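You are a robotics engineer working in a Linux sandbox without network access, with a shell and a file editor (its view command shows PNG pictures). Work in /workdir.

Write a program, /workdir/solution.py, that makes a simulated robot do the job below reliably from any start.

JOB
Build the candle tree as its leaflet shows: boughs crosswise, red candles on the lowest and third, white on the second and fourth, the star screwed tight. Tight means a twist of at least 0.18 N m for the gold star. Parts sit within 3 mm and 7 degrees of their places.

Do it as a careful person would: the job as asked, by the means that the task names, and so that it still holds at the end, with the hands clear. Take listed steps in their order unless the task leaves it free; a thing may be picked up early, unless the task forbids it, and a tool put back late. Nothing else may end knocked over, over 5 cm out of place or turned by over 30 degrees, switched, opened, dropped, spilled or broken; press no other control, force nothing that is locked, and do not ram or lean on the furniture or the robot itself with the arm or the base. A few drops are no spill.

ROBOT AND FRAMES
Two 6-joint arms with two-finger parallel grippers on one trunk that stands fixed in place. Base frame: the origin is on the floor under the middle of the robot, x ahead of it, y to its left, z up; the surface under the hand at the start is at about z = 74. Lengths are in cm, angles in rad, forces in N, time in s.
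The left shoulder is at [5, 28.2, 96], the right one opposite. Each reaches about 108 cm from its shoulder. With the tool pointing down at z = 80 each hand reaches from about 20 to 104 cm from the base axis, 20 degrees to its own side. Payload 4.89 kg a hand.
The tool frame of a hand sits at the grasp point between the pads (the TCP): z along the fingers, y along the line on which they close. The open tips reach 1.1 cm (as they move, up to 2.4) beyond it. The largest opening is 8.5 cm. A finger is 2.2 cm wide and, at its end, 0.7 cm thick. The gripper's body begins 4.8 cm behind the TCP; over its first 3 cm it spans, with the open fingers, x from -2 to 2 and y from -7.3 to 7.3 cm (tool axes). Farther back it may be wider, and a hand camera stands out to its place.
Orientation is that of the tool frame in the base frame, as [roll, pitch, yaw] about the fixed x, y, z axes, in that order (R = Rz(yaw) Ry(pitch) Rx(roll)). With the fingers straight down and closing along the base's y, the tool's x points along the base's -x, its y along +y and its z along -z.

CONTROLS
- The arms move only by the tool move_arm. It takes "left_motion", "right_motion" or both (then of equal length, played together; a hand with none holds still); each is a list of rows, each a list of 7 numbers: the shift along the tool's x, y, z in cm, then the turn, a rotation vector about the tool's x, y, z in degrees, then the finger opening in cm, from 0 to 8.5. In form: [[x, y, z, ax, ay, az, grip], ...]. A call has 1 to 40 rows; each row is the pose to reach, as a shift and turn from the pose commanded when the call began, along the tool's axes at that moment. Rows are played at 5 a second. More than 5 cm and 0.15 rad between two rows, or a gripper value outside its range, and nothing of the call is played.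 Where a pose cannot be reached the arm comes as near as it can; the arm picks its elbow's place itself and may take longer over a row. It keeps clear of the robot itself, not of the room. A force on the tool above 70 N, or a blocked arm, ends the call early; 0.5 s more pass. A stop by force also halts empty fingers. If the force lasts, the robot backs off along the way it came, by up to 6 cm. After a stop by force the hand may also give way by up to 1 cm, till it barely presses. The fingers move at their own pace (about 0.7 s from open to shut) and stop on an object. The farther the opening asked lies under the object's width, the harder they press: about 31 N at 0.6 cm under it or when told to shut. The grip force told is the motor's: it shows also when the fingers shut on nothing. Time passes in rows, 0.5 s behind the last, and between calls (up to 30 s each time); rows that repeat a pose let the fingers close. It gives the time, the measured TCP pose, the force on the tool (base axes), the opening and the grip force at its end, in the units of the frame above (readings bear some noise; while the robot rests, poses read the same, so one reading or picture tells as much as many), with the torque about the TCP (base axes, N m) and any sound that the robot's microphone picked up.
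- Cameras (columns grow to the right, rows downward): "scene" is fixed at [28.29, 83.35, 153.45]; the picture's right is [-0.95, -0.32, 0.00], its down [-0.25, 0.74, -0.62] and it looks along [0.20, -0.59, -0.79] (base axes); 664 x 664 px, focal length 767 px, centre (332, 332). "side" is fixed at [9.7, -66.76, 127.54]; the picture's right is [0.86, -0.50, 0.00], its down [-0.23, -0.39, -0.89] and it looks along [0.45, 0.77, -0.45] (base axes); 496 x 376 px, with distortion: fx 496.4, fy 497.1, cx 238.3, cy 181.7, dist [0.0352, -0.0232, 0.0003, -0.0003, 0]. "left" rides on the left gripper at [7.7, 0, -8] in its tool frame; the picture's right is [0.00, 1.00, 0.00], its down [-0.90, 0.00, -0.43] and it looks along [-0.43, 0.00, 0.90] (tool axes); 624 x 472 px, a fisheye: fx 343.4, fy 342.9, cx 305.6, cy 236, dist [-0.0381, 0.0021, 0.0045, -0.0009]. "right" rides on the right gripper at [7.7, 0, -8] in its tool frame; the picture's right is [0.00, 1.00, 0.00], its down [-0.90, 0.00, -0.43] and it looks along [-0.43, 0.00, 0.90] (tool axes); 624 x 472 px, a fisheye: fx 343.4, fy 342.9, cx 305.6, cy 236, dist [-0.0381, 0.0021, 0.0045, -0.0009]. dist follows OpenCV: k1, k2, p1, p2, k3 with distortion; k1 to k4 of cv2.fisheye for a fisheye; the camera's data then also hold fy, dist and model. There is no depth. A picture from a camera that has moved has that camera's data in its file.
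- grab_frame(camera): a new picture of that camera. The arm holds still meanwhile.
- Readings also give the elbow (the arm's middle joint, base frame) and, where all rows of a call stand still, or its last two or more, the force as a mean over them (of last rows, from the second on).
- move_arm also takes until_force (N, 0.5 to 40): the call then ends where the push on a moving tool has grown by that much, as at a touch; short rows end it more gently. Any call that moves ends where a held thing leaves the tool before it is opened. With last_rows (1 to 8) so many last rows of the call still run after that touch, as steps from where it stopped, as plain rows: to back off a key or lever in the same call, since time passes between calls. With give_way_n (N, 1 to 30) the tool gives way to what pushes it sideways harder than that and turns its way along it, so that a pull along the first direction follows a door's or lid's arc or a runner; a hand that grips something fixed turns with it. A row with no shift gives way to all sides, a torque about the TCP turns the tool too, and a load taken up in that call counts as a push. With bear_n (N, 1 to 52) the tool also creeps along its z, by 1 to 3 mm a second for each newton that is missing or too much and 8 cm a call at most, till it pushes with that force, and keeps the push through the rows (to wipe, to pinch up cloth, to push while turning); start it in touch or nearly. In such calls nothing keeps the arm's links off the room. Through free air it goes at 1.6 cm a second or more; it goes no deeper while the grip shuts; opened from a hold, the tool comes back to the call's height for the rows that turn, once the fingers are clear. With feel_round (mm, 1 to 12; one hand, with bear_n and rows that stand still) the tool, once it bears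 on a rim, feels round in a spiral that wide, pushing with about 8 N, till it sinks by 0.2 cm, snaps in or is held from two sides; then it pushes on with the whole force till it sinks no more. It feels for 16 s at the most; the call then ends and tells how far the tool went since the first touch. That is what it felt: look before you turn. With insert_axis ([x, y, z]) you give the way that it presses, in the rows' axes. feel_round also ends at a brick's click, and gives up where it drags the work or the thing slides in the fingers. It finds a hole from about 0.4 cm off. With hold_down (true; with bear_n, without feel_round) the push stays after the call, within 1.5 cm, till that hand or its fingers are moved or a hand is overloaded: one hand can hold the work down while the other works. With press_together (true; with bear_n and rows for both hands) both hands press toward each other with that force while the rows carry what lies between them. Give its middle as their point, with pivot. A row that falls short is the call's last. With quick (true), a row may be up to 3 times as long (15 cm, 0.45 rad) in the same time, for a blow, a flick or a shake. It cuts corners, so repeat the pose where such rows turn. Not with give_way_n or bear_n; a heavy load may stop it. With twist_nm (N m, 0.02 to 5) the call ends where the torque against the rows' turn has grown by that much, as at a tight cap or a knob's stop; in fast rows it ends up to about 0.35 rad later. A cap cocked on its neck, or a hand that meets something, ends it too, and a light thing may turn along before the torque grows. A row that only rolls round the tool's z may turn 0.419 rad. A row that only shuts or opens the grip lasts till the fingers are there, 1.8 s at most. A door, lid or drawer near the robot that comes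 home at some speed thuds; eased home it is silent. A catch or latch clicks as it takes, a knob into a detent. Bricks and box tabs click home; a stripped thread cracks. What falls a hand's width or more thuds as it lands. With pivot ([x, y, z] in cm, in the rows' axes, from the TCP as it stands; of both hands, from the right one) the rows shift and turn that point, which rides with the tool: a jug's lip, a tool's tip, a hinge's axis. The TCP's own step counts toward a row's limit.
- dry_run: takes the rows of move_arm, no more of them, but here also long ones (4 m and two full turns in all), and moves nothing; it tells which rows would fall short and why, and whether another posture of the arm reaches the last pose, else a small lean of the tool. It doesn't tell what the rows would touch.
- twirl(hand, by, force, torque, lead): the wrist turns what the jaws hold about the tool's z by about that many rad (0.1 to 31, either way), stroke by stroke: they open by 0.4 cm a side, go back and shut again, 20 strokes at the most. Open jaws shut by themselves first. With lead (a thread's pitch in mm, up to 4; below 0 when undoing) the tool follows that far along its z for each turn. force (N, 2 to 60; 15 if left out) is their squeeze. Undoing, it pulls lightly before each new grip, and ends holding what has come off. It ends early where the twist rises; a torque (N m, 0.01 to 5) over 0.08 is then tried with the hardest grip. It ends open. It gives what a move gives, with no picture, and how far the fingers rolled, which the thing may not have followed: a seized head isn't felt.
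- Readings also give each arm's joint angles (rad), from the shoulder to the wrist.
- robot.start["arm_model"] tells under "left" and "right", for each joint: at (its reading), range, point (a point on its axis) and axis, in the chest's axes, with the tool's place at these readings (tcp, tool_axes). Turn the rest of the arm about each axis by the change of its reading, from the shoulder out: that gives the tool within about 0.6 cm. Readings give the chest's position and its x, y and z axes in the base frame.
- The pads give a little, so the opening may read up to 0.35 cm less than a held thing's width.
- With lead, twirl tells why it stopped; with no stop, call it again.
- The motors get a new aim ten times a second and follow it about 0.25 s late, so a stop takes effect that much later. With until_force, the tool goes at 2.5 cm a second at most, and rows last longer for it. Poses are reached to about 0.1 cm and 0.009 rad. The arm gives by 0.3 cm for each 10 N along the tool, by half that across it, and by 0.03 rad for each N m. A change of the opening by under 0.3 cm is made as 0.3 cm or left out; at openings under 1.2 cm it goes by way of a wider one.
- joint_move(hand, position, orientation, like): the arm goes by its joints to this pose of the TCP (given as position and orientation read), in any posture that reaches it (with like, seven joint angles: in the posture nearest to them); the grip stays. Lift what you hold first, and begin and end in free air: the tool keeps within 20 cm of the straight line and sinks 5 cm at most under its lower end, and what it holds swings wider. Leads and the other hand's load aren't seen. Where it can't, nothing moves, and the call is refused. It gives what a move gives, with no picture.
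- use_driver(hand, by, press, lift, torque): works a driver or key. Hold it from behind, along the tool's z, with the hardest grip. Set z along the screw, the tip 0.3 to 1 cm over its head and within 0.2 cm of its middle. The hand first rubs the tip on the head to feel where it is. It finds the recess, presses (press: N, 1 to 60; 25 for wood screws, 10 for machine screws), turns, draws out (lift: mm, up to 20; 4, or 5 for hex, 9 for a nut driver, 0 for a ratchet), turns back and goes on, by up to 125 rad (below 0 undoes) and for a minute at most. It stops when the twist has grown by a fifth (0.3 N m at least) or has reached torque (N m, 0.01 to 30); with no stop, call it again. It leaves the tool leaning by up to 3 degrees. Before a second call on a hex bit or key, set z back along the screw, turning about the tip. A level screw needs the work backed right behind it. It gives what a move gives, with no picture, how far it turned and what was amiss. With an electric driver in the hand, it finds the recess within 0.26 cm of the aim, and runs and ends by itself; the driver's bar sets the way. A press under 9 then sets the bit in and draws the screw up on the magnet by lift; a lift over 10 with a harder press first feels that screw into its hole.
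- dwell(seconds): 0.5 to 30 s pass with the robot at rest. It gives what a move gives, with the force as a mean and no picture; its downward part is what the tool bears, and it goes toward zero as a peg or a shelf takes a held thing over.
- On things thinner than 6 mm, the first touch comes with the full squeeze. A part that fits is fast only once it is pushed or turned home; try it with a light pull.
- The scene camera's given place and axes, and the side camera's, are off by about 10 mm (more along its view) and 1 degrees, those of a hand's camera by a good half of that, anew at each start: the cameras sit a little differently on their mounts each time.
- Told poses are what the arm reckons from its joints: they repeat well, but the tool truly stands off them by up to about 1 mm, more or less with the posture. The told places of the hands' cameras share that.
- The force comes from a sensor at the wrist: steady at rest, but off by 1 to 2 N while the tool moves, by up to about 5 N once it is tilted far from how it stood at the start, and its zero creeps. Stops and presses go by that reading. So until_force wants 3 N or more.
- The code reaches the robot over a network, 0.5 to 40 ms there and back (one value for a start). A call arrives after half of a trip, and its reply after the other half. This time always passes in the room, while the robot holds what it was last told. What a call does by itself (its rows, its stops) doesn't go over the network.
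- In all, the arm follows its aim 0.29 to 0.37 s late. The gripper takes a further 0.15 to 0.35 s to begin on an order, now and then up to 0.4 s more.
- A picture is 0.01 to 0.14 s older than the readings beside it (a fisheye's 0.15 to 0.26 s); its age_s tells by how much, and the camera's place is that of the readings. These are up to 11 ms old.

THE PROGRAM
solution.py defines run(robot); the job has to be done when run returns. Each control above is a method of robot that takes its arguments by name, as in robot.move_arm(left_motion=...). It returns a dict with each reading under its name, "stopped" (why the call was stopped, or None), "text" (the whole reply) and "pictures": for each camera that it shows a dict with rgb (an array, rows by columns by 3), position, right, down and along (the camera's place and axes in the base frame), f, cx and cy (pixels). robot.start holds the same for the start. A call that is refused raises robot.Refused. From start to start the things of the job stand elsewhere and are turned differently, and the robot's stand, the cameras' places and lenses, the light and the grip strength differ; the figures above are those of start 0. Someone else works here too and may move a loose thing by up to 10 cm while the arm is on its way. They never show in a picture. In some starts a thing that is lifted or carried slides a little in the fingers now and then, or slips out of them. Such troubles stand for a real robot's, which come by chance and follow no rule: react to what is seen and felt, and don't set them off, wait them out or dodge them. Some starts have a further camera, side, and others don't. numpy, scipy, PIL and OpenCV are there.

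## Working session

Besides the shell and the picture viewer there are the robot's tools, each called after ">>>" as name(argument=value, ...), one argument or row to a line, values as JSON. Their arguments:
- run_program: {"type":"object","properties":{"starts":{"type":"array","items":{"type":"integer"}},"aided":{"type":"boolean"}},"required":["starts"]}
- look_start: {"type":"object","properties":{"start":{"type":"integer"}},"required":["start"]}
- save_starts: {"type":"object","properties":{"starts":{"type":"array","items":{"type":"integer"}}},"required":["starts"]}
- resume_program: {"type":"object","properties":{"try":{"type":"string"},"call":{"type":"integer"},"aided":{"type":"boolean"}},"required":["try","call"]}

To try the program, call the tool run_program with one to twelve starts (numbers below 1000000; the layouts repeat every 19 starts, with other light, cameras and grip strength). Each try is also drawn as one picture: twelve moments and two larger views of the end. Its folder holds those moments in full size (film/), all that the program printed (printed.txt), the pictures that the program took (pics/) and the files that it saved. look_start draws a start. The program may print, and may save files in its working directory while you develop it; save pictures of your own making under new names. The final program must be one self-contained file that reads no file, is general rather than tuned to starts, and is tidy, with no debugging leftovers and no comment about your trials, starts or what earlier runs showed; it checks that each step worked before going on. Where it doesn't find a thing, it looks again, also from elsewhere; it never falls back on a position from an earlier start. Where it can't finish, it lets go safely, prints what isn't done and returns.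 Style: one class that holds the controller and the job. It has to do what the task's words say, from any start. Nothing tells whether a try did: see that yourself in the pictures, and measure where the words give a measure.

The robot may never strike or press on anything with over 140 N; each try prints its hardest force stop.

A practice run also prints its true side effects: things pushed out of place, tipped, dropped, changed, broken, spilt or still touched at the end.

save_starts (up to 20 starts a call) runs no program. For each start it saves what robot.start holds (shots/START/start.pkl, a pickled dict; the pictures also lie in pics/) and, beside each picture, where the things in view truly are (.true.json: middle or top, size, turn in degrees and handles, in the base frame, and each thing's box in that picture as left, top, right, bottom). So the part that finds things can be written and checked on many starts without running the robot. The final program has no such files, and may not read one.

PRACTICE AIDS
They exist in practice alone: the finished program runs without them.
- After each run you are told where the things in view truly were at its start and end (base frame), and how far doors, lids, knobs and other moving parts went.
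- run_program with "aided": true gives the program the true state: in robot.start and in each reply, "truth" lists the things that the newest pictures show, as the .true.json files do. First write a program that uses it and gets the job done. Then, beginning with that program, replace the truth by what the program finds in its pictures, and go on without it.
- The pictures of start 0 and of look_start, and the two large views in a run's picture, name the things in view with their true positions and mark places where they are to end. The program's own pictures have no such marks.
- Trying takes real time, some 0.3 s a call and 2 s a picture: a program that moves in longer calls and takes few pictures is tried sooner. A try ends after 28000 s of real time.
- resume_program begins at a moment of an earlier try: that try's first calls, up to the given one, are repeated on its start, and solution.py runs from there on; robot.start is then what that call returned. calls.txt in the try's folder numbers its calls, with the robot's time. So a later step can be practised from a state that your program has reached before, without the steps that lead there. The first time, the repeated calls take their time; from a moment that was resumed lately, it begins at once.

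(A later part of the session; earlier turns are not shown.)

```bash
cd /workdir && cat src/1_geometry.py src/2_survey.py src/3_parts.py
```

```text
"""Builds the candle tree.

Lengths are in cm, angles in degrees and poses are 4 x 4 matrices. Places are in the robot's base
frame, except that heights count from the table's top.
"""
import functools
import itertools
from types import SimpleNamespace as Record

import cv2
import numpy as np
from numpy.linalg import inv, norm
from scipy import ndimage
from scipy.optimize import least_squares
from scipy.spatial import ConvexHull
from scipy.spatial.transform import Rotation

HANDS = ("left", "right")
OTHER = {"left": "right", "right": "left"}
SIDE = {"left": 1, "right": -1}
TABLE = 74.0  # above the floor, until it has been measured
AREA = (20.0, 100.0, -65.0, 85.0)  # x and y limits of the region that is searched
CELL = 0.25  # of plan maps
PLAN = (int((AREA[1] - AREA[0]) / CELL), int((AREA[3] - AREA[2]) / CELL))
CAMERA = np.array([7.7, 0.0, -8.0])  # in the tool frame


# ---------------------------------------------------------------- geometry

def shift(x=0.0, y=0.0, z=0.0):
    pose = np.eye(4)
    pose[:3, 3] = x, y, z
    return pose


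def motion(vector):
    """Pose from a shift and a rotation vector."""
    pose = shift(*vector[:3])
    pose[:3, :3] = cv2.Rodrigues(np.radians(np.asarray(vector[3:], float)))[0]
    return pose


def turn(x=0.0, y=0.0, z=0.0):
    return motion((0, 0, 0, x, y, z))


def as_vector(pose):
    return np.r_[pose[:3, 3], Rotation.from_matrix(pose[:3, :3]).as_rotvec(degrees=True)]


def apply(pose, points):
    return np.asarray(points) @ pose[:3, :3].T + pose[:3, 3]


def unit(vectors):
    return vectors / (norm(vectors, axis=-1, keepdims=True) + 1e-12)


def wrap(angle, period=360):
    return (angle + period / 2) % period - period / 2


def bearing(vector):
    return float(np.degrees(np.arctan2(vector[1], vector[0])))


def lean(pose):
    """Angle between a pose's z axis and the vertical."""
    return float(np.degrees(np.arccos(np.clip(pose[2, 2], -1, 1))))


def apart(a, b):
    """Horizontal distance of two poses."""
    return float(norm(a[:2, 3] - b[:2, 3]))


def pointing(yaw=0.0, tilt=0.0):
    """Tool attitude, fingers down. A tilt below zero lowers the camera's side."""
    return turn(z=yaw) @ turn(y=180 + tilt)


def at_height(pose, height):
    return shift(z=height - pose[2, 3]) @ pose


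def upright(pose, height=0.0):
    """A pose without its lean, at a height."""
    return shift(*pose[:2, 3], height) @ turn(z=bearing(pose[:, 0]))


def circle(radius, z, x=0.0, count=32):
    angles = np.arange(count) * 2 * np.pi / count
    return np.c_[x + radius * np.cos(angles), radius * np.sin(angles), np.full(count, z)]


def rectangle(half_x, half_y, z):
    return np.array([[half_x, half_y, z], [-half_x, half_y, z], [-half_x, -half_y, z], [half_x, -half_y, z]])


def box_points(low, high, spacing):
    """Points on the faces of a box."""
    axes = [np.linspace(a, b, int(np.ceil((b - a) / spacing)) + 1) for a, b in zip(low, high)]
    points = np.stack(np.meshgrid(*axes), -1).reshape(-1, 3)
    return points[(np.isclose(points, low) | np.isclose(points, high)).any(1)]


def finger_boxes(width):
    """The moving parts of a gripper at this opening, as (low, high) corners in the tool frame."""
    half = width / 2
    tip = np.sqrt(5.7 ** 2 - (half - 0.6) ** 2) - 3.3
    rows = ((1.1, half, half + 0.7, tip - 0.65, tip), (1.1, half, half + 1.3, tip - 3.75, tip - 0.65),
            (1.4, half, half + 2.9, tip - 6.2, tip - 3.7), (2.0, 0.0, 6.3 + width / 8.5, -8.3, tip - 6.0))
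    return [box for x, y0, y1, z0, z1 in rows
            for box in (((-x, y0, z0), (x, y1, z1)), ((-x, -y1, z0), (x, -y0, z1)))]


# ---------------------------------------------------------------- pictures

def make_view(picture, hand, tool, width):
    """A hand camera's picture with its geometry; `pose` is corrected once the mount is known."""
    left, _, right = np.linalg.svd(np.array([picture["right"], picture["down"], picture["along"]], float).T)
    told = shift(*picture["position"])
    told[:3, :3] = left @ right
    return Record(hand=hand, tool=tool, width=width, told=told, pose=told, maps={}, loads=[],
                  rgb=np.asarray(picture["rgb"], np.uint8),
                  focal=np.array([picture["f"], picture.get("fy", picture["f"])]),
                  centre=np.array([picture["cx"], picture["cy"]]), lens=np.r_[picture["dist"][3::-1], 1.0])


def project(view, points):
    local = (np.asarray(points) - view.pose[:3, 3]) @ view.pose[:3, :3]
    radius = np.hypot(local[..., 0], local[..., 1]) + 1e-9
    angle = np.minimum(np.arctan2(radius, local[..., 2]), 1.7)
    return view.centre + view.focal * local[..., :2] * (angle * np.polyval(view.lens, angle ** 2) / radius)[..., None]


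def rays(view, pixels):
    """Directions of pixels in the camera's own frame."""
    flat = (np.asarray(pixels) - view.centre) / view.focal
    angle = radius = norm(flat, axis=-1, keepdims=True) + 1e-9
    for _ in range(6):
        angle = radius / np.polyval(view.lens, angle ** 2)
    return np.concatenate([flat / radius * np.sin(angle), np.cos(angle)], -1)


def sample(image, pixels):
    """Image values at a list or a grid of pixel positions; zero outside."""
    pixels = np.asarray(pixels, np.float32)
    if pixels.ndim == 2:
        return cv2.remap(image, pixels[None], None, cv2.INTER_LINEAR)[0]
    return cv2.remap(image, pixels, None, cv2.INTER_LINEAR)


def set_mount(view, mount):
    """Corrects the camera's pose and marks the pixels that the gripper leaves free."""
    view.pose = view.told @ mount
    view.free = np.zeros(view.rgb.shape[:2], np.uint8)
    cv2.circle(view.free, tuple(int(c) for c in view.centre), int(view.focal[0]), 255, -1)
    view.free[:3] = view.free[-3:] = view.free[:, :3] = view.free[:, -3:] = 0
    for low, high in finger_boxes(view.width):
        outline = project(view, apply(view.tool, box_points(np.add(low, -0.15), np.add(high, 0.15), 1.0)))
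        cv2.fillConvexPoly(view.free, cv2.convexHull(outline.astype(np.int32)), 0)


def grid(step, z=0.0, area=AREA):
    """Points of a level plane; rows run along x and columns along y."""
    x, y = np.meshgrid(np.arange(area[0], area[1], step), np.arange(area[2], area[3], step), indexing="ij")
    return np.stack([x, y, np.full_like(x, z)], -1)


def plan_view(view, plane, slant=1.2):
    """Pixel positions of a grid's points, and which of these the view sees steeply enough."""
    pixels = project(view, plane).astype(np.float32)
    offset = plane - view.pose[:3, 3]
    return pixels, (sample(view.free, pixels) == 255) & (norm(offset[..., :2], axis=-1) < -slant * offset[..., 2])


def chroma(rgb, blur=0.8):
    """Log ratios of red to green and of green to blue, and the log brightness."""
    logs = np.log(cv2.GaussianBlur(rgb.astype(np.float32), (0, 0), blur) + 8)
    return logs[..., 0] - logs[..., 1], logs[..., 1] - logs[..., 2], logs[..., 1]


def table_tint(views):
    """The commonest chroma of the bright pixels: the table's, as this camera renders it."""
    found = []
    for view in views:
        warm, yellow, light = chroma(view.rgb, 2)
        bright = (view.free > 0) & (light > np.median(light[view.free > 0]) - 0.2)
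        found.append(np.c_[warm[bright], yellow[bright]][::17])
    found = np.concatenate(found)
    tint = np.median(found, 0)
    for _ in range(5):
        tint = found[(abs(found - tint) < (0.1, 0.15)).all(1)].mean(0)
    return tint

# ---------------------------------------------------------------- camera mounts and relief

def grain(view, plane):
    """The table's grain as seen from above, and where bare table shows."""
    pixels, seen = plan_view(view, plane, 1.1)
    warm, yellow, light = chroma(sample(view.rgb, pixels), 1.0)
    wood = (seen & (abs(warm - view.tint[0]) < 0.13) & (abs(yellow - view.tint[1]) < 0.18)).astype(np.uint8)
    wood = cv2.morphologyEx(wood, cv2.MORPH_OPEN, np.ones((9, 9)))
    wood = cv2.morphologyEx(wood, cv2.MORPH_CLOSE, cv2.getStructuringElement(cv2.MORPH_ELLIPSE, (23, 23)))
    return np.tanh((light - cv2.GaussianBlur(light, (0, 0), 4)) / 0.05), cv2.erode(wood, np.ones((57, 57))) > 0


def grain_matches(views, height, reach):
    """Patches of grain found in two views: the views' numbers, both pixels and a weight matrix."""
    step, half = 0.1, 24
    plane = grid(step, height)
    grains = [grain(view, plane) for view in views]
    wide = half + reach
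    found = []
    for row, col in itertools.product(*(range(wide, size - wide, 30) for size in plane.shape[:2])):
        seeing = [k for k, (_, wood) in enumerate(grains) if wood[row, col]]
        for i, j in itertools.combinations(seeing, 2):
            match = cv2.matchTemplate(grains[j][0][row - wide:row + wide + 1, col - wide:col + wide + 1],
                                      grains[i][0][row - half:row + half + 1, col - half:col + half + 1],
                                      cv2.TM_CCOEFF_NORMED)
            a, b = np.unravel_index(match.argmax(), match.shape)
            if match[a, b] < 0.6 or min(a, b) == 0 or max(a, b) == 2 * reach:
                continue
            top = match[a - 1:a + 2, b - 1:b + 2].astype(float)
            slope = np.array([top[2, 1] - top[0, 1], top[1, 2] - top[1, 0]]) / 2
            skew = (top[0, 2] + top[2, 0] - top[2, 2] - top[0, 0]) / 4
            bend = np.array([[top[:, 1] @ (-1, 2, -1), skew], [skew, top[1] @ (-1, 2, -1)]])
            if np.linalg.eigvalsh(bend)[0] > 0.002:
                offset = np.r_[np.linalg.solve(bend, slope) + (a - reach, b - reach), 0] * step
                found.append((i, j, project(views[i], plane[row, col]), project(views[j], plane[row, col] + offset),
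                              np.linalg.cholesky(bend / (1.03 - match[a, b])).T))
    return found


def calibrate(views):
    """Mount error of one camera and the table's height that make the grain agree in all views."""
    state = np.zeros(7)
    told = np.array([view.told for view in views])
    for reach, scales in ((25, (0.3, 0.05)), (5, (0.03,))):
        matches = grain_matches(views, state[6], reach)
        if len(matches) < 60:
            return None
        first, second, here, there, weights = map(np.array, zip(*matches))
        here, there = rays(views[0], here), rays(views[0], there)

        def misses(state):
            poses = told @ motion(state[:6])
            hits = []
            for index, ray in ((first, here), (second, there)):
                origin, way = poses[index, :3, 3], np.einsum("nij,nj->ni", poses[index, :3, :3], ray)
                hits.append(origin[:, :2] + way[:, :2] * (state[6] - origin[:, 2:]) / way[:, 2:])
            return np.einsum("nij,nj->ni", weights, hits[0] - hits[1]).ravel()

        for scale in scales:
            state = least_squares(misses, state, loss="cauchy", f_scale=scale).x
        for view in views:
            set_mount(view, motion(state[:6]))
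    return motion(state[:6]), state[6]


def stereo_points(first, second):
    """Surface points from two views taken at the same height."""
    eye, base = first.pose[:3, 3], second.pose[:2, 3] - first.pose[:2, 3]
    depth, length = eye[2], norm(base)
    step, frame = depth / 280, shift(*eye[:2]) @ turn(z=bearing(base))
    rough = grid(2.0, 0, (-2 * depth, 2 * depth, -2 * depth, 2 * depth))
    a, b = (rough[plan_view(view, apply(frame, rough))[1]] for view in (first, second))
    limits = (b[:, 0].min(), a[:, 0].max(), max(a[:, 1].min(), b[:, 1].min()), min(a[:, 1].max(), b[:, 1].max()))
    if limits[1] - limits[0] < 8 or limits[3] - limits[2] < 8:
        return np.zeros((0, 3))
    plane = apply(frame, grid(step, 0, limits).transpose(1, 0, 2))
    count = 16 * int(np.ceil(2.0 * length / step / 16))
    images, masks = [], []
    for view in (first, second):
        pixels, seen = plan_view(view, plane)
        logs = np.log(cv2.GaussianBlur(sample(view.rgb, pixels).astype(np.float32), (0, 0), 0.7) + 20)
        detail = np.clip(128 + 350 * (logs - cv2.GaussianBlur(logs, (0, 0), 5)), 0, 255).astype(np.uint8)
        detail[~seen] = 128
        images.append(cv2.copyMakeBorder(detail, 0, 0, count, 8, cv2.BORDER_CONSTANT, value=(128,) * 3))
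        masks.append(cv2.erode(seen.astype(np.uint8), np.ones((11, 11))) > 0)
    matcher = cv2.StereoSGBM_create(-4, count, 5, 600, 4800, 1, 63, 8, 80, 2, cv2.STEREO_SGBM_MODE_SGBM_3WAY)
    disparity = matcher.compute(*images)[:, count:-8] / 16
    row, col = np.nonzero(masks[0] & (disparity > -3))
    disparity = disparity[row, col]
    keep = (col > disparity) & masks[1][row, np.clip(col - disparity, 0, plane.shape[1] - 1).astype(int)]
    return eye + (plane[row[keep], col[keep]] - eye) * (length / (length + disparity[keep, None] * step))


def relief(views):
    """Plan map of the height above the table where three pairs of views agree on it; -1 elsewhere."""
    size = (PLAN[0] // 2, PLAN[1] // 2, 62)
    votes, hits = np.zeros(size, np.uint8), np.zeros(size, bool)
    for first, second in itertools.combinations(views, 2):
        if 0.12 < apart(first.pose, second.pose) / first.pose[2, 3] < 0.42:
            index = np.round((stereo_points(first, second) - (AREA[0], AREA[2], 0)) / (2 * CELL)).astype(int)
            index = index[((index >= 0) & (index < size)).all(1)]
            solid = np.bincount(np.ravel_multi_index(index.T, size), minlength=votes.size).reshape(size) >= 3
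            hits |= solid
            votes += ndimage.maximum_filter(solid, (1, 1, 3))
    solid = hits & (votes >= 3) & (votes > votes.max(2, keepdims=True) // 3)
    heights = np.where(solid.any(2), (size[2] - 1 - solid[..., ::-1].argmax(2)) * 2 * CELL, -1)
    return heights.repeat(2, 0).repeat(2, 1).astype(np.float32)


def disc(radius):
    return cv2.getStructuringElement(cv2.MORPH_ELLIPSE, (2 * int(round(radius / CELL)) + 1,) * 2)


def filled(heights):
    """A relief without stray specks or what lies beside the table. What a tall thing hides counts as rising on."""
    known = cv2.morphologyEx((heights >= 0).astype(np.uint8), cv2.MORPH_OPEN, np.ones((5, 5)))
    table = cv2.morphologyEx(known * (heights < 0.75), cv2.MORPH_OPEN, disc(1.5))
    if table.any():
        table = np.maximum.accumulate(cv2.fillConvexPoly(table, cv2.convexHull(cv2.findNonZero(table)), 1))
        known *= table
    distance, nearest = ndimage.distance_transform_edt(known == 0, return_indices=True)
    heights = cv2.medianBlur(np.maximum(heights[tuple(nearest)], 0), 5)
    tall = cv2.dilate(cv2.erode(known * (heights > 2.5), disc(1)), disc(2))[tuple(nearest)] * (heights > 7)
    return np.where(tall, np.minimum(heights + distance * CELL, 30), np.minimum(heights, 7) * table).astype(np.float32)
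# ---------------------------------------------------------------- the parts
# A part is a set of convex pieces, with its origin in the middle of its foot and z up its axis.
# Marks are closed lines on level faces; rests are the attitudes in which it can lie on a table.

BASE_TOP, POST_TOP, STUD_TOP = 3.2, 21.6, 23.1
BOUGH_HEIGHT, BEAD_HEIGHT, CANDLE_HEIGHT = 1.2, 2.5, 5.4
CUP_INSET, CUP_FLOOR, RACK_FLOOR = 1.6, 0.3, 0.6
LEAFLET = ((26, "red"), (22, "white"), (18, "red"), (14, "white"), (10, None))  # bough length, candles


def bough_seat(level):
    """On the stand; each bough lies across the one below."""
    return shift(z=BASE_TOP + level * (BOUGH_HEIGHT + BEAD_HEIGHT)) @ turn(z=90 * level)


def cup_seats(bough):
    return [shift(end * (bough.length / 2 - CUP_INSET), 0, CUP_FLOOR) for end in (-1, 1)]


def piece(colour, *rings):
    points = np.vstack(rings)
    hull = ConvexHull(points)
    return Record(colour=colour, points=points[hull.vertices], planes=np.unique(hull.equations.round(4), axis=0),
                  centre=points.mean(0), radius=norm(points - points.mean(0), axis=1).max())


def lathe(colour, *profile, count=24):
    return piece(colour, *(circle(radius, z, count=count) for radius, z in profile))


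def make_part(kind, name, pieces, marks=(), rests=(shift(),)):
    skin = []
    for item in pieces:
        low, high = item.points.min(0), item.points.max(0)
        axes = [np.linspace(a, b, int((b - a) / 0.2) + 2) for a, b in zip(low, high)]
        points = np.stack(np.meshgrid(*axes), -1).reshape(-1, 3)
        depth = np.max([points @ plane[:3] + plane[3] for plane in item.planes], 0)
        skin += [item.points, points[(depth < 0.01) & (depth > -0.2)]]
    return Record(kind=kind, name=name, colour=pieces[0].colour, pieces=pieces, marks=list(marks), rests=rests,
                  skin=np.vstack(skin), pose=None, last_seen=None, host=None, seat=None)


def make_stand():
    post = [rectangle(*halves, z) for half, z in ((0.62, BASE_TOP), (0.62, 21.1), (0.4, POST_TOP))
            for halves in ((half, 0.8 * half), (0.8 * half, half))]
    return make_part("stand", "stand", [lathe("red", (6.47, 0), (6.47, 2.2), (5.3, BASE_TOP), count=48),
                                        piece("wood", *post), lathe("any", (0.27, POST_TOP), (0.27, STUD_TOP), count=12)])


def make_bough(length, cups):
    marks = [rectangle(0.7, 0.7, BOUGH_HEIGHT - 0.05)]
    marks += [circle(1.2, BOUGH_HEIGHT, end * (length / 2 - CUP_INSET)) for end in (-1, 1) if cups]
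    bar = piece("green", rectangle(length / 2, 1.5, 0), rectangle(length / 2, 1.5, BOUGH_HEIGHT))
    bough = make_part("bough", f"{length} cm bough", [bar], marks)
    bough.length = length
    return bough


def make_bead():
    body = lathe("wood", (1.25, 0), (1.5, 0.28), (1.5, 2.22), (1.25, BEAD_HEIGHT))
    return make_part("bead", "bead", [body], [circle(0.83, 2.43), circle(0.83, 0.07)],
                     (shift(), shift(-1.25, 0, 1.5) @ turn(y=90)))


def make_candle(colour):
    body = lathe(colour, (0.65, 0), (0.65, 4.65), (0.22, 5.3), count=16)
    return make_part("candle", colour + " candle", [body], rests=(shift(), shift(-2.6, 0, 0.65) @ turn(y=90)))


def make_star():
    """The plate lies in the y-z plane."""
    pieces = [lathe("gold", (1.35, 0), (1.35, 1.4), (0.5, 1.9)), lathe("gold", (0.44, 1.9), (0.44, 3.4), count=12)]
    for point in range(5):
        angles = np.radians(72 * point + np.array([0, 36, 180, -36]))
        radii = np.array([2.8, 1.2, 0.5, 1.2])
        kite = np.c_[radii * np.sin(angles), 4.53 + radii * np.cos(angles)]
        pieces.append(piece("gold", *(np.c_[np.full(4, x), kite] for x in (-0.5, 0.5))))
    return make_part("star", "star", pieces, [circle(0.33, 0)], (shift(-3.5, 0, 1.35) @ turn(y=96.7), shift()))


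def placed(part, pose):
    """A copy of the part at another pose."""
    return Record(**{**vars(part), "pose": pose})


def joined(parts):
    """A copy of the first part that carries the pieces of all."""
    pieces = [piece(item.colour, apply(inv(parts[0].pose) @ part.pose, item.points))
              for part in parts for item in part.pieces]
    return Record(**{**vars(parts[0]), "pieces": pieces, "rests": (turn(z=bearing(parts[0].pose[:, 0])),)})


def lying(part):
    """Whether a part that has to be held from its top lies on its side."""
    return part.kind in ("star", "candle") and lean(part.pose) > 45


def middle(part):
    return apply(part.pose, (0, 0, part.skin[:, 2].max() / 2))
```

```bash
cd /workdir && cat src/4_fit.py src/5_plan.py
```

```text
# ---------------------------------------------------------------- finding and measuring parts

def ramp(values, zero, one):
    return np.clip((values - zero) / (one - zero), 0, 1)


def colour_map(view, colour):
    """How well each pixel matches a paint, from 0 to 255."""
    if colour not in view.maps:
        warm, yellow, light = chroma(view.rgb)
        warm, yellow = warm - view.tint[0], yellow - view.tint[1]
        match = {"green": lambda: ramp(warm, -0.18, -0.3) * ramp(yellow, -0.42, -0.3),
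                 "red": lambda: ramp(warm - 0.8 * yellow, 0.25, 0.42) * ramp(warm, -0.05, 0.05),
                 "gold": lambda: ramp(yellow - 0.6 * abs(warm), 0.2, 0.38),
                 "white": lambda: (ramp(yellow + 0.5 * warm, -0.04, -0.14) * ramp(abs(warm + 0.1), 0.22, 0.16)
                                   * ramp(light, 3.6, 4.0)),
                 "wood": lambda: ramp(abs(warm - 0.08), 0.34, 0.24) * ramp(abs(yellow - 0.15), 0.4, 0.27),
                 "any": lambda: np.ones_like(warm)}[colour]()
        view.maps[colour] = (255 * match).astype(np.uint8)
    return view.maps[colour]


def crossing(planes, eye, points):
    """Where sight lines enter a convex piece, 1 being at the points; infinite where they miss it."""
    rate = (points - eye) @ planes[:, :3].T
    rate[abs(rate) < 1e-9] = 1e-9
    at = -(planes[:, :3] @ eye + planes[:, 3]) / rate
    enter, leave = np.where(rate < 0, at, 0).max(1), np.where(rate > 0, at, np.inf).min(1)
    return np.where(enter < leave, enter, np.inf)


def along_loop(loop, eye, spacing):
    """Points at even angles of sight along a closed line, and the line's direction there."""
    corners = np.vstack([loop, loop[:1]])
    steps = np.linspace(0, len(loop), 8 * len(loop) + 1)

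    def at(places):
        return np.stack([np.interp(places, np.arange(len(corners)), axis) for axis in corners.T], 1)

    arc = np.r_[0, norm(np.diff(unit(at(steps) - eye), axis=0), axis=1).cumsum()]
    count = max(6, int(arc[-1] / spacing))
    places = np.interp((np.arange(count) + 0.5) * arc[-1] / count, arc, steps)
    return at(places), unit(np.diff(corners, axis=0))[np.minimum(places.astype(int), len(loop) - 1)]


def visible_edges(view, part, others, floor):
    """Points on a part's outline and marks that a view can see: place, outward normal in the picture, paint."""
    pose = part.pose
    eye = apply(inv(pose), view.pose[:3, 3])
    loops = [(mark, "mark") for mark in part.marks]
    for item in part.pieces:
        sight = unit(item.points - eye)
        ahead = unit(sight.mean(0))
        flat = sight @ np.linalg.svd(ahead[None])[2][1:].T / np.maximum(sight @ ahead, 0.02)[:, None]
        loops.append((item.points[cv2.convexHull(flat.astype(np.float32), returnPoints=False)[:, 0]], item.colour))
    points, tangents, inner, colours = [], [], [], []
    for loop, colour in loops:
        places, ways = along_loop(loop, eye, 3.5 / view.focal[0])
        points.append(places)
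        tangents.append(ways)
        inner.append(unit(loop.mean(0) - places))
        colours += [colour] * len(places)
    points, tangents, inner, colours = np.vstack(points), np.vstack(tangents), np.vstack(inner), np.array(colours)
    world = apply(pose, points)
    pixels = project(view, world)
    normals = unit(project(view, apply(pose, points + 0.01 * tangents)) - pixels)[:, ::-1] * (1, -1)
    normals *= -np.sign((normals * (project(view, apply(pose, points + 0.01 * inner)) - pixels)).sum(1))[:, None]
    keep = (sample(view.free, pixels) == 255) & (world[:, 2] > floor)
    near = 1 - 0.15 / norm(points - eye, axis=1)
    for other in [part] + others:
        local, local_eye = apply(inv(other.pose), world), apply(inv(other.pose), view.pose[:3, 3])
        sight = unit(local - local_eye)
        for item in other.pieces:
            toward = item.centre - local_eye
            close = keep & (toward @ toward - (sight @ toward) ** 2 < (item.radius + 0.2) ** 2)
            if close.any():
                enter = crossing(item.planes + (0, 0, 0, 0.01 if other is part else -0.1), local_eye, local[close])
                keep[close] = (enter > near[close]) & ~(np.isfinite(enter) & (colours[close] == item.colour))
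    return points[keep], normals[keep], colours[keep]


def find_edges(view, pixels, normals, colours, reach):
    """For each point the offset along its normal of the likeliest edge, and how distinct that is (0 to 1)."""
    offsets = np.arange(-reach - 3, reach + 4)
    lines = pixels[:, None] + offsets[:, None] * normals[:, None]
    across = normals[:, None, ::-1] * (1, -1)
    profile = sum(sample(view.rgb, lines + k * across).astype(float) for k in (-1, 0, 1)) / 3
    slope = norm(profile[:, 4:-2] - profile[:, 2:-4], axis=2) / (profile.mean((1, 2))[:, None] + 30)
    slope = np.pad(slope, ((0, 0), (1, 1)), constant_values=9.0)
    paint = np.ones(lines.shape[:2])
    for colour in set(colours) - {"mark"}:
        paint[colours == colour] = sample(colour_map(view, colour), lines[colours == colour]) / 255
    inside, outside = np.maximum(paint[:, :-6], paint[:, 1:-5]), paint[:, 6:]
    strength = slope[:, 1:-1]
    merit = np.sqrt(strength) * (0.15 + 0.2 * inside + np.maximum(inside - outside, 0))
    merit *= (strength >= slope[:, :-2]) & (strength > slope[:, 2:])
    merit *= np.exp(-(offsets[3:-3] / reach) ** 2)
    rows, best = np.arange(len(pixels)), merit.argmax(1)
    before, peak, after = (slope[rows, best + k] for k in range(3))
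    fraction = np.clip((after - before) / (2 * np.maximum(2 * peak - before - after, 1e-6)), -0.5, 0.5)
    distinct = ramp(peak, 0.04, 0.22) * (merit[rows, best] > 0) * (0.4 + 0.6 * inside[rows, best])
    return best - reach + fraction, distinct


def fit(part, pose, views, spread, others=(), floor=-1.0, pivot=shift()):
    """Moves a pose till the part's edges lie on those in the pictures.

    `spread` is the expected error along and about the axes of `pivot`, a frame on the part. Gives the
    pose, the share of the visible edges that were found, and the same share for the marks alone."""
    tries = [align(part, pose, views, spread, others, floor, pivot, reaches)
             for reaches in ((8, 6, 4, 3, 3), (40, 30, 20, 14, 9, 6, 4, 3))]
    DBG("fit", part, pose, views, tries[int(tries[1].score > tries[0].score + 0.02)], others, floor)
    return tries[int(tries[1].score > tries[0].score + 0.02)]


def align(part, pose, views, spread, others, floor, pivot, reaches):
    def moved(change):
        return pose @ pivot @ motion(change) @ inv(pivot)

    spread = np.r_[spread, 0.7]  # the last unknown is a common widening of the outline, in pixels
    state = np.zeros(7)
    for reach in reaches:
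        change = (state * spread)[:6]
        now, nudged = moved(change), [moved(change + step) for step in 0.01 * np.eye(6)]
        slopes, offsets, distinct, marked = [], [], [], []
        for view in views:
            hiding = list(others) + [load for load in view.loads if load.skin is not part.skin]
            points, normals, colours = visible_edges(view, placed(part, now), hiding, floor)
            if len(points) < 6:
                continue
            pixels = project(view, apply(now, points))
            offset, weight = find_edges(view, pixels, normals, colours, reach)
            columns = [((project(view, apply(near, points)) - pixels) * normals).sum(1) / 0.01 for near in nudged]
            slopes.append(np.stack(columns + [colours != "mark"], 1) * spread)
            offsets.append(offset - slopes[-1][:, 6] * state[6])
            distinct.append(weight)
            marked.append(colours == "mark")
        if sum(map(len, offsets)) < 12:
            return Record(pose=pose, score=0.0, marks=0.0)
        slopes, offsets, distinct, marked = map(np.concatenate, (slopes, offsets, distinct, marked))
        step = np.zeros(7)
        for scale in reach * np.array([1.0, 0.5, 0.25, 0.2]):
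            weights = distinct / (1 + ((offsets - slopes @ step) / scale) ** 2) / 3
            step = np.linalg.solve(slopes.T * weights @ slopes + np.eye(7), slopes.T * weights @ offsets - state)
        state += step
    misses = abs(offsets - slopes @ step)
    bevel = np.maximum(1, 0.08 * norm(slopes[:, :3] / spread[:3], axis=1))  # from close by, a mark is a band
    return Record(pose=moved((state * spread)[:6]), score=(distinct * ramp(misses, 2, 1)).mean(),
                  marks=(distinct * ramp(misses / bevel, 2, 1))[marked].sum() / max(1, marked.sum()))


def cells(points):
    """Rows and columns of points in a plan map."""
    index = np.round((np.asarray(points)[..., :2] - (AREA[0], AREA[2])) / CELL).astype(int)
    return np.clip(index[..., 0], 0, PLAN[0] - 1), np.clip(index[..., 1], 0, PLAN[1] - 1)


def top_map(parts):
    """Plan map of the parts' heights; far below the table where there is none."""
    tops = np.full(PLAN, -99, np.float32)
    for part in parts:
        points = apply(part.pose, part.skin)
        np.maximum.at(tops, cells(points), points[:, 2].astype(np.float32))
    return tops


def evidence(views, heights, region):
    """Plan maps of how well the views agree that there is a surface with each paint."""
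    rows, cols = np.nonzero(region)
    padding = -len(rows) % 100 + 100
    rows, cols = np.pad(rows, (0, padding)).reshape(100, -1), np.pad(cols, (0, padding)).reshape(100, -1)
    maps = {colour: np.zeros(PLAN, np.float32) for colour in ("green", "red", "white", "gold", "wood")}
    for level, colours in ((0.9, maps), (4.0, ("red", "white")), (heights[rows, cols] - 0.5, maps)):
        surface = grid(CELL)[rows, cols]
        surface[..., 2] = level
        total, sums = np.full(rows.shape, 0.05), dict.fromkeys(colours, 0.0)
        for view in views:
            pixels, seen = plan_view(view, surface)
            weight = seen * np.square(unit(surface - view.pose[:3, 3])[..., 2]) ** 2
            total += weight
            for colour in colours:
                sums[colour] += weight * sample(colour_map(view, colour), pixels) / 255
        for colour in colours:
            maps[colour][rows, cols] = np.maximum(maps[colour][rows, cols], sums[colour] / total * (total > 0.8))
    return maps


def candidates(part, rest, plan, allowed, count):
    """Spots at which the outline of a resting part best fits a plan map of its paint."""
    points = apply(rest, part.skin)[:, :2]
    half = int((norm(points, axis=1).max() + 1.5) / CELL)
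    shape = np.zeros((2 * half + 1,) * 2, np.float32)
    shape[tuple((np.round(points / CELL).astype(int) + half).T)] = 1
    border = cv2.dilate(shape, disc(1.25)) - cv2.dilate(shape, disc(0.5))
    template = shape / shape.sum() - border / border.sum()
    period = 360 if lean(rest) > 45 else 180 if part.kind in ("bough", "star") else 1
    best, best_yaw = np.zeros(PLAN, np.float32), np.zeros(PLAN)
    for yaw in range(0, period, 3 if part.kind == "bough" else 12):
        turned = cv2.warpAffine(template, cv2.getRotationMatrix2D((half, half), yaw, 1), template.shape)
        match = cv2.filter2D(plan, -1, turned, borderType=cv2.BORDER_CONSTANT)
        best_yaw[match > best] = yaw
        best = np.maximum(best, match)
    spots = []
    best *= allowed
    while len(spots) < count and best.max() > 0.2:
        row, col = np.unravel_index(best.argmax(), PLAN)
        spots.append(shift(AREA[0] + row * CELL, AREA[2] + col * CELL) @ turn(z=best_yaw[row, col]))
        best[cv2.dilate(top_map([placed(part, spots[-1] @ rest)]), disc(1.5)) > 0] = 0
    return spots


def nearest_views(views, point, count):
    seeing = [view for view in views if sample(view.free, project(view, [point]))[0] == 255]
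    return sorted(seeing, key=lambda view: norm(view.pose[:3, 3] - point))[:count]


def believable(part, result, expected=False):
    """Whether a fit shows the part. Less is asked where it is expected than in a search."""
    ease = 0.7 if expected else 1.0
    marked = part.kind == "bough" or (part.kind == "bead" and lean(result.pose) < 45)
    return (result.score > ease * (0.72 if part.colour in ("red", "green") and part.kind != "stand" else 0.55)
            and (result.marks > ease * 0.78 or not marked))


def measure_loose(part, pose, views, others):
    """Fits a loose part. One that lies flat, or stands upright, is taken to do so exactly."""
    standing = part.kind == "candle" and lean(pose) < 45
    floor = pose[2, 3] + 1.5 if standing else -1
    free = fit(part, pose, views, (0.7, 0.7, 0.7, 6, 6, 6), others, floor=floor)
    foot = RACK_FLOOR if standing and free.pose[2, 3] > RACK_FLOOR / 2 else 0
    if lean(free.pose) < 12 and abs(free.pose[2, 3] - foot) < 0.6:
        level = shift(*middle(placed(part, free.pose))[:2], foot) @ turn(z=bearing(free.pose[:, 0]))
        flat = fit(part, level, views, (0.5, 0.5, 0.005, 0.01, 0.01, 4), others, floor=floor)
        if flat.score > free.score - 0.1:
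            return flat
    return free


def read_scene(views):
    """What a set of views from above shows: relief, paints, and where low things such as parts may be."""
    measured = relief(views)
    heights = filled(measured)
    ground = cv2.morphologyEx(heights, cv2.MORPH_OPEN, disc(2.75))
    maps = evidence(views, heights, cv2.dilate(measured, disc(5)) >= 0)
    maps["wood"] *= ramp(heights - ground, 0.9, 1.8) * ramp(heights - ground, 4.6, 3.8)
    low = (cv2.dilate(measured, disc(1)) >= 0) & (cv2.dilate(cv2.erode(heights, disc(1.75)), disc(3.5)) < 8)
    return Record(views=views, measured=measured, peaks=cv2.dilate(heights, disc(0.5)), ground=ground, maps=maps,
                  low=low)


def detect(wanted, known, scene):
    """Gives a pose to each of the wanted parts that the scene shows, apart from the known parts."""
    known = list(known)
    for name in dict.fromkeys(part.name for part in wanted):
        missing = [part for part in wanted if part.name == name]
        model = missing[0]
        for rest in model.rests:
            if not missing:
                break
            upright = lean(rest) < 45
            racked = upright and model.kind == "candle"
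            yaws = {"stand": (0, 30, 60)} if upright else {"bead": range(0, 180, 20), "candle": (0, 180)}
            taken = cv2.dilate(top_map(known), disc(0.5)) > 0
            results = []
            allowed = scene.low & (scene.peaks >= 3 * racked)
            for spot in candidates(model, rest, scene.maps[model.colour] * ~taken, allowed, len(missing) + 3):
                under = scene.ground[cells(spot[:3, 3])]
                lifts = [RACK_FLOOR] if racked else [0] + [under - 0.3] * int(under > 1.2)
                near = nearest_views(scene.views, spot[:3, 3] + (0, 0, 2), 5)
                others = [part for part in known if apart(part.pose, spot) < 20]
                fits = [measure_loose(model, shift(z=lift) @ spot @ turn(z=yaw) @ rest, near, others)
                        for lift in lifts for yaw in yaws.get(model.kind, (0,))]
                DBG("cand", name, upright, spot[:2, 3], max((round(f.score, 2), round(f.marks, 2)) for f in fits))
                results += [result for result in fits if believable(model, result)]
            for result in sorted(results, key=lambda result: -result.score):
                centre = middle(placed(model, result.pose))
                if missing and all(norm(centre - middle(part)) > 2.5 for part in known if part.colour == model.colour):
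                    missing[0].pose = result.pose
                    known.append(missing.pop(0))
# ---------------------------------------------------------------- reach, clearance and grasps

MARGINS = (0.0, 0.25, 0.5, 0.75, 1.25, 2.0, 3.0)
LINK_RADIUS = 7.0
BODY = np.vstack([box_points((6.2, -1.7, -11.5), (9.9, 1.7, -8.2), 0.6), box_points((2, -1.5, -12), (7, 1.5, -9.5), 0.8),
                  box_points((-5.6, -2.2, -12), (-2, 2.2, -8.4), 0.6), circle(2.8, -8.3)]
                 + [circle(4.0, z) for z in np.arange(-19, -8, 1.0)])


def arm_geometry(model, other, chest):
    """The lengths and offsets of an arm, and the place of the other, from the robot's own models of them."""
    points, side = np.array(model["point"]), np.array(model["axis"][1])
    lateral = (points - points[0]) @ side
    flat = points - np.outer(lateral, side)
    return Record(base=apply(chest, points[0]), neighbour=apply(chest, other["point"][0]),
                  forearm_offset=lateral[3], wrist_offset=lateral[5],
                  upper=norm(flat[3] - flat[1]), fore=norm(flat[4] - flat[3]),
                  link=abs((points[6] - points[5]) @ model["axis"][5]),
                  hand=(model["tcp"] - points[5]) @ model["tool_axes"][2])


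def posture(arm, tool):
    """How an arm stands, elbow up, for a pose of its tool, and how awkward that is (infinite if impossible)."""
    axis = tool[:3, 2]
    wrist = tool[:3, 3] - arm.hand * axis
    radius = max(norm((wrist - arm.base)[:2]), 15.0)
    heading = bearing(wrist - arm.base) - np.degrees(np.arcsin(arm.wrist_offset / radius))
    ahead, side, up = turn(z=heading)[:3, :3].T
    link = unit(np.cross(axis, side))
    knuckle = wrist - arm.link * link
    out, rise = (knuckle - arm.base) @ ahead, (knuckle - arm.base) @ up
    stretch = np.hypot(out, rise)
    roll = np.degrees(np.arctan2(np.cross(link, tool[:3, 0]) @ axis, -link @ tool[:3, 0]))
    slope = np.arctan2(rise, out) + np.arccos(np.clip(
        (stretch ** 2 + arm.upper ** 2 - arm.fore ** 2) / (2 * stretch * arm.upper), -1, 1))
    elbow = arm.base + arm.forearm_offset * side + arm.upper * (np.cos(slope) * ahead + np.sin(slope) * up)
    joints = [wrist + 5 * axis, wrist, knuckle, knuckle + (arm.forearm_offset - arm.wrist_offset) * side, elbow]
    spare = min((stretch - 18) / 10, (arm.upper + arm.fore - 1.5 - stretch) / 6, (169 - abs(roll)) / 10,
                (0.9 - abs(axis @ side)) / 0.1, (norm((joints - arm.neighbour)[:, :2], axis=1).min() - 24) / 5)
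    return Record(twist=heading + roll, strain=np.inf if spare < 0 or out < 10 else max(0.0, 1 - spare),
                  links=np.vstack([np.linspace(a, b, 5) for a, b in zip(joints, joints[1:])]))


def raised(arm, tool, height):
    """The tool's pose raised to a height, or as far as the arm reaches."""
    poses = (at_height(tool, z) for z in np.arange(height, tool[2, 3], -2))
    return next((pose for pose in poses if posture(arm, pose).strain < np.inf), tool)


def between(arm, start, goal, step, step_angle):
    """Poses on the way from one to another. The tool rolls the way round that the wrist allows."""
    ends = []
    for pose in (start, goal):
        swing = unit(np.cross((0, 0, -1), pose[:3, 2])) * (180 - lean(pose))
        twist, near = bearing(-(turn(*-swing) @ pose)[:, 0]), posture(arm, pose).twist
        ends.append(np.r_[pose[:3, 3], swing, near + wrap(twist - near)])
    change = ends[1] - ends[0]
    count = int(max(norm(change[:3]) / step, (norm(change[3:6]) + abs(change[6])) / step_angle)) + 1
    return [motion(state[:6]) @ pointing(state[6]) for state in np.linspace(*ends, count + 1)[1:]]


def trace(arm, stops, step, step_angle):
    """Poses on the way from the first stop through all the others."""
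    return [pose for start, goal in zip(stops, stops[1:]) for pose in between(arm, start, goal, step, step_angle)]


@functools.lru_cache(maxsize=None)
def hand_points(width):
    """Points on the fingers, and on the rest of the hand."""
    boxes = finger_boxes(width)
    return (np.vstack([box_points(*box, 0.4) for box in boxes[:4]]),
            np.vstack([box_points(*box, 0.7) for box in boxes[4:]] + [BODY]))


def obstacle_maps(clutter, parts):
    """Plan maps of the height of all things, widened by each of the margins and by an arm's thickness."""
    heights = np.maximum(clutter, top_map(parts))
    maps = [cv2.dilate(heights, disc(margin)) for margin in MARGINS]
    return np.stack(maps + [cv2.dilate(maps[-1], disc(LINK_RADIUS - MARGINS[-1]))], -1)


def gap(maps, points, headroom):
    """The widest margin that the points keep from all things; below zero if they touch one."""
    clear = (points[:, 2:] - maps[cells(points)][:, :-1]).min(0) > 0.05 + headroom * np.array(MARGINS)
    return MARGINS[clear.sum() - 1] if clear[0] else -1.0


def hazard(arm, tool, width, maps):
    """Cost of a pose of the tool: zero in the open, infinite if it is out of reach or touches something."""
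    stance = posture(arm, tool)
    if stance.strain == np.inf:
        return np.inf
    fingers, rest = (apply(tool, points) for points in hand_points(round(width, 1)))
    if (fingers[:, 2].min() < 0.08 or rest[:, 2].min() < 1
            or (stance.links[:, 2] - LINK_RADIUS < np.maximum(maps[cells(stance.links)][:, -1], 0)).any()):
        return np.inf
    finger_gap, rest_gap = gap(maps, fingers, 0), gap(maps, rest, 0.6)
    if finger_gap < 0 or rest_gap < 0.5:
        return np.inf
    return stance.strain + 0.6 / (0.25 + min(finger_gap, 1.25)) - 0.4 + 1.5 / rest_gap - 0.5


def twins(part):
    """Changes of pose that leave a part looking the same."""
    spins = [turn(z=yaw) for yaw in range(0, 360, {"bead": 15, "candle": 15, "stand": 90}.get(part.kind, 180))]
    return spins + [shift(z=BEAD_HEIGHT) @ turn(x=180) @ spin for spin in spins if part.kind == "bead"]


def grasps(part, purpose):
    """Ways to hold a part, to "mount" it, to "pass" it to the other hand or only to "shift" it on the table.

    Boughs and beads are held aslant, so that the hand can follow them down beside the post."""
    def from_the_side(z, slope, depth):
        return [(abs(tilt) / 50, shift(z=z) @ turn(y=slope + tilt) @ turn(z=flip) @ shift(z=-depth - abs(tilt) / 90))
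                for flip in (0, 180) for tilt in tilts]

    tilts = (0, -25, 25) if purpose == "shift" else (0,)
    if part.kind == "bough":
        holds = [(0.3, 0, 0), (0.1, 2.6, 30), (0.4, 1.5, 36), (0.6, 4.4, 21), (1.6, 6.2, 10)]
        if purpose == "shift":
            holds = [(abs(back) / 5 + abs(tilt) / 100, back, tilt) for back in (0, -3.5, 3.5, -7, 7) for tilt in tilts]
        width, ways = 3.0, [(cost, shift(-back, 0, 2.9) @ pointing(0, -tilt))
                            for cost, back, tilt in holds if abs(back) < part.length / 2]
    elif part.kind == "bead":
        width, ways = 3.0, [(tilt / 200, shift(z=1.35) @ pointing(0, -tilt) @ shift(z=-depth))
                            for tilt, depth in ((0, 1.5), (20, 1.7), (38, 1.88))]
        ways += from_the_side(1.25, 90, 1.4) * (purpose == "shift")
    elif part.kind == "stand":
        width, ways = 1.2, [(z / 10, shift(z=z) @ pointing(0, -40) @ shift(z=-1.2)) for z in (6, 9, 12)]
    elif purpose != "mount" and lying(part):
        width, ways = (2.7, from_the_side(0.5, 83.3, 1.4)) if part.kind == "star" else (1.3, from_the_side(1.1, 90, 1.95))
    elif part.kind == "candle":
        width, ways = 1.3, [(abs(tilt) / 20, shift(z=4.1) @ pointing(0, tilt) @ shift(z=-1.3)) for tilt in (0, -22, 22)]
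    else:
        width, ways = 1.0, [(0, shift(z=5.5) @ pointing(90))]
    return [Record(cost=cost + extra, tool=tool, width=width, opening=width + room)
            for cost, tool in ways for room, extra in ((1.6, 0), (0.8, 0.5))]


def grasp_options(arm, part, pose, grasp, maps, changes):
    """The part's twin poses at which this grasp is possible, cheapest first, as (cost, pose)."""
    options = []
    for change in changes:
        tool = pose @ change @ grasp.tool
        if lean(tool) > 118 and abs(tool[2, 1]) < 0.3:
            cost = hazard(arm, tool, grasp.opening, maps)
            if cost < np.inf:
                cost += min(posture(arm, at_height(tool, STUD_TOP + 8)).strain, 3)
                options.append((cost + abs(bearing(-tool[:, 0])) / 600 + 3 * abs(tool[2, 1]), pose @ change))
    return sorted(options, key=lambda option: option[0])
```

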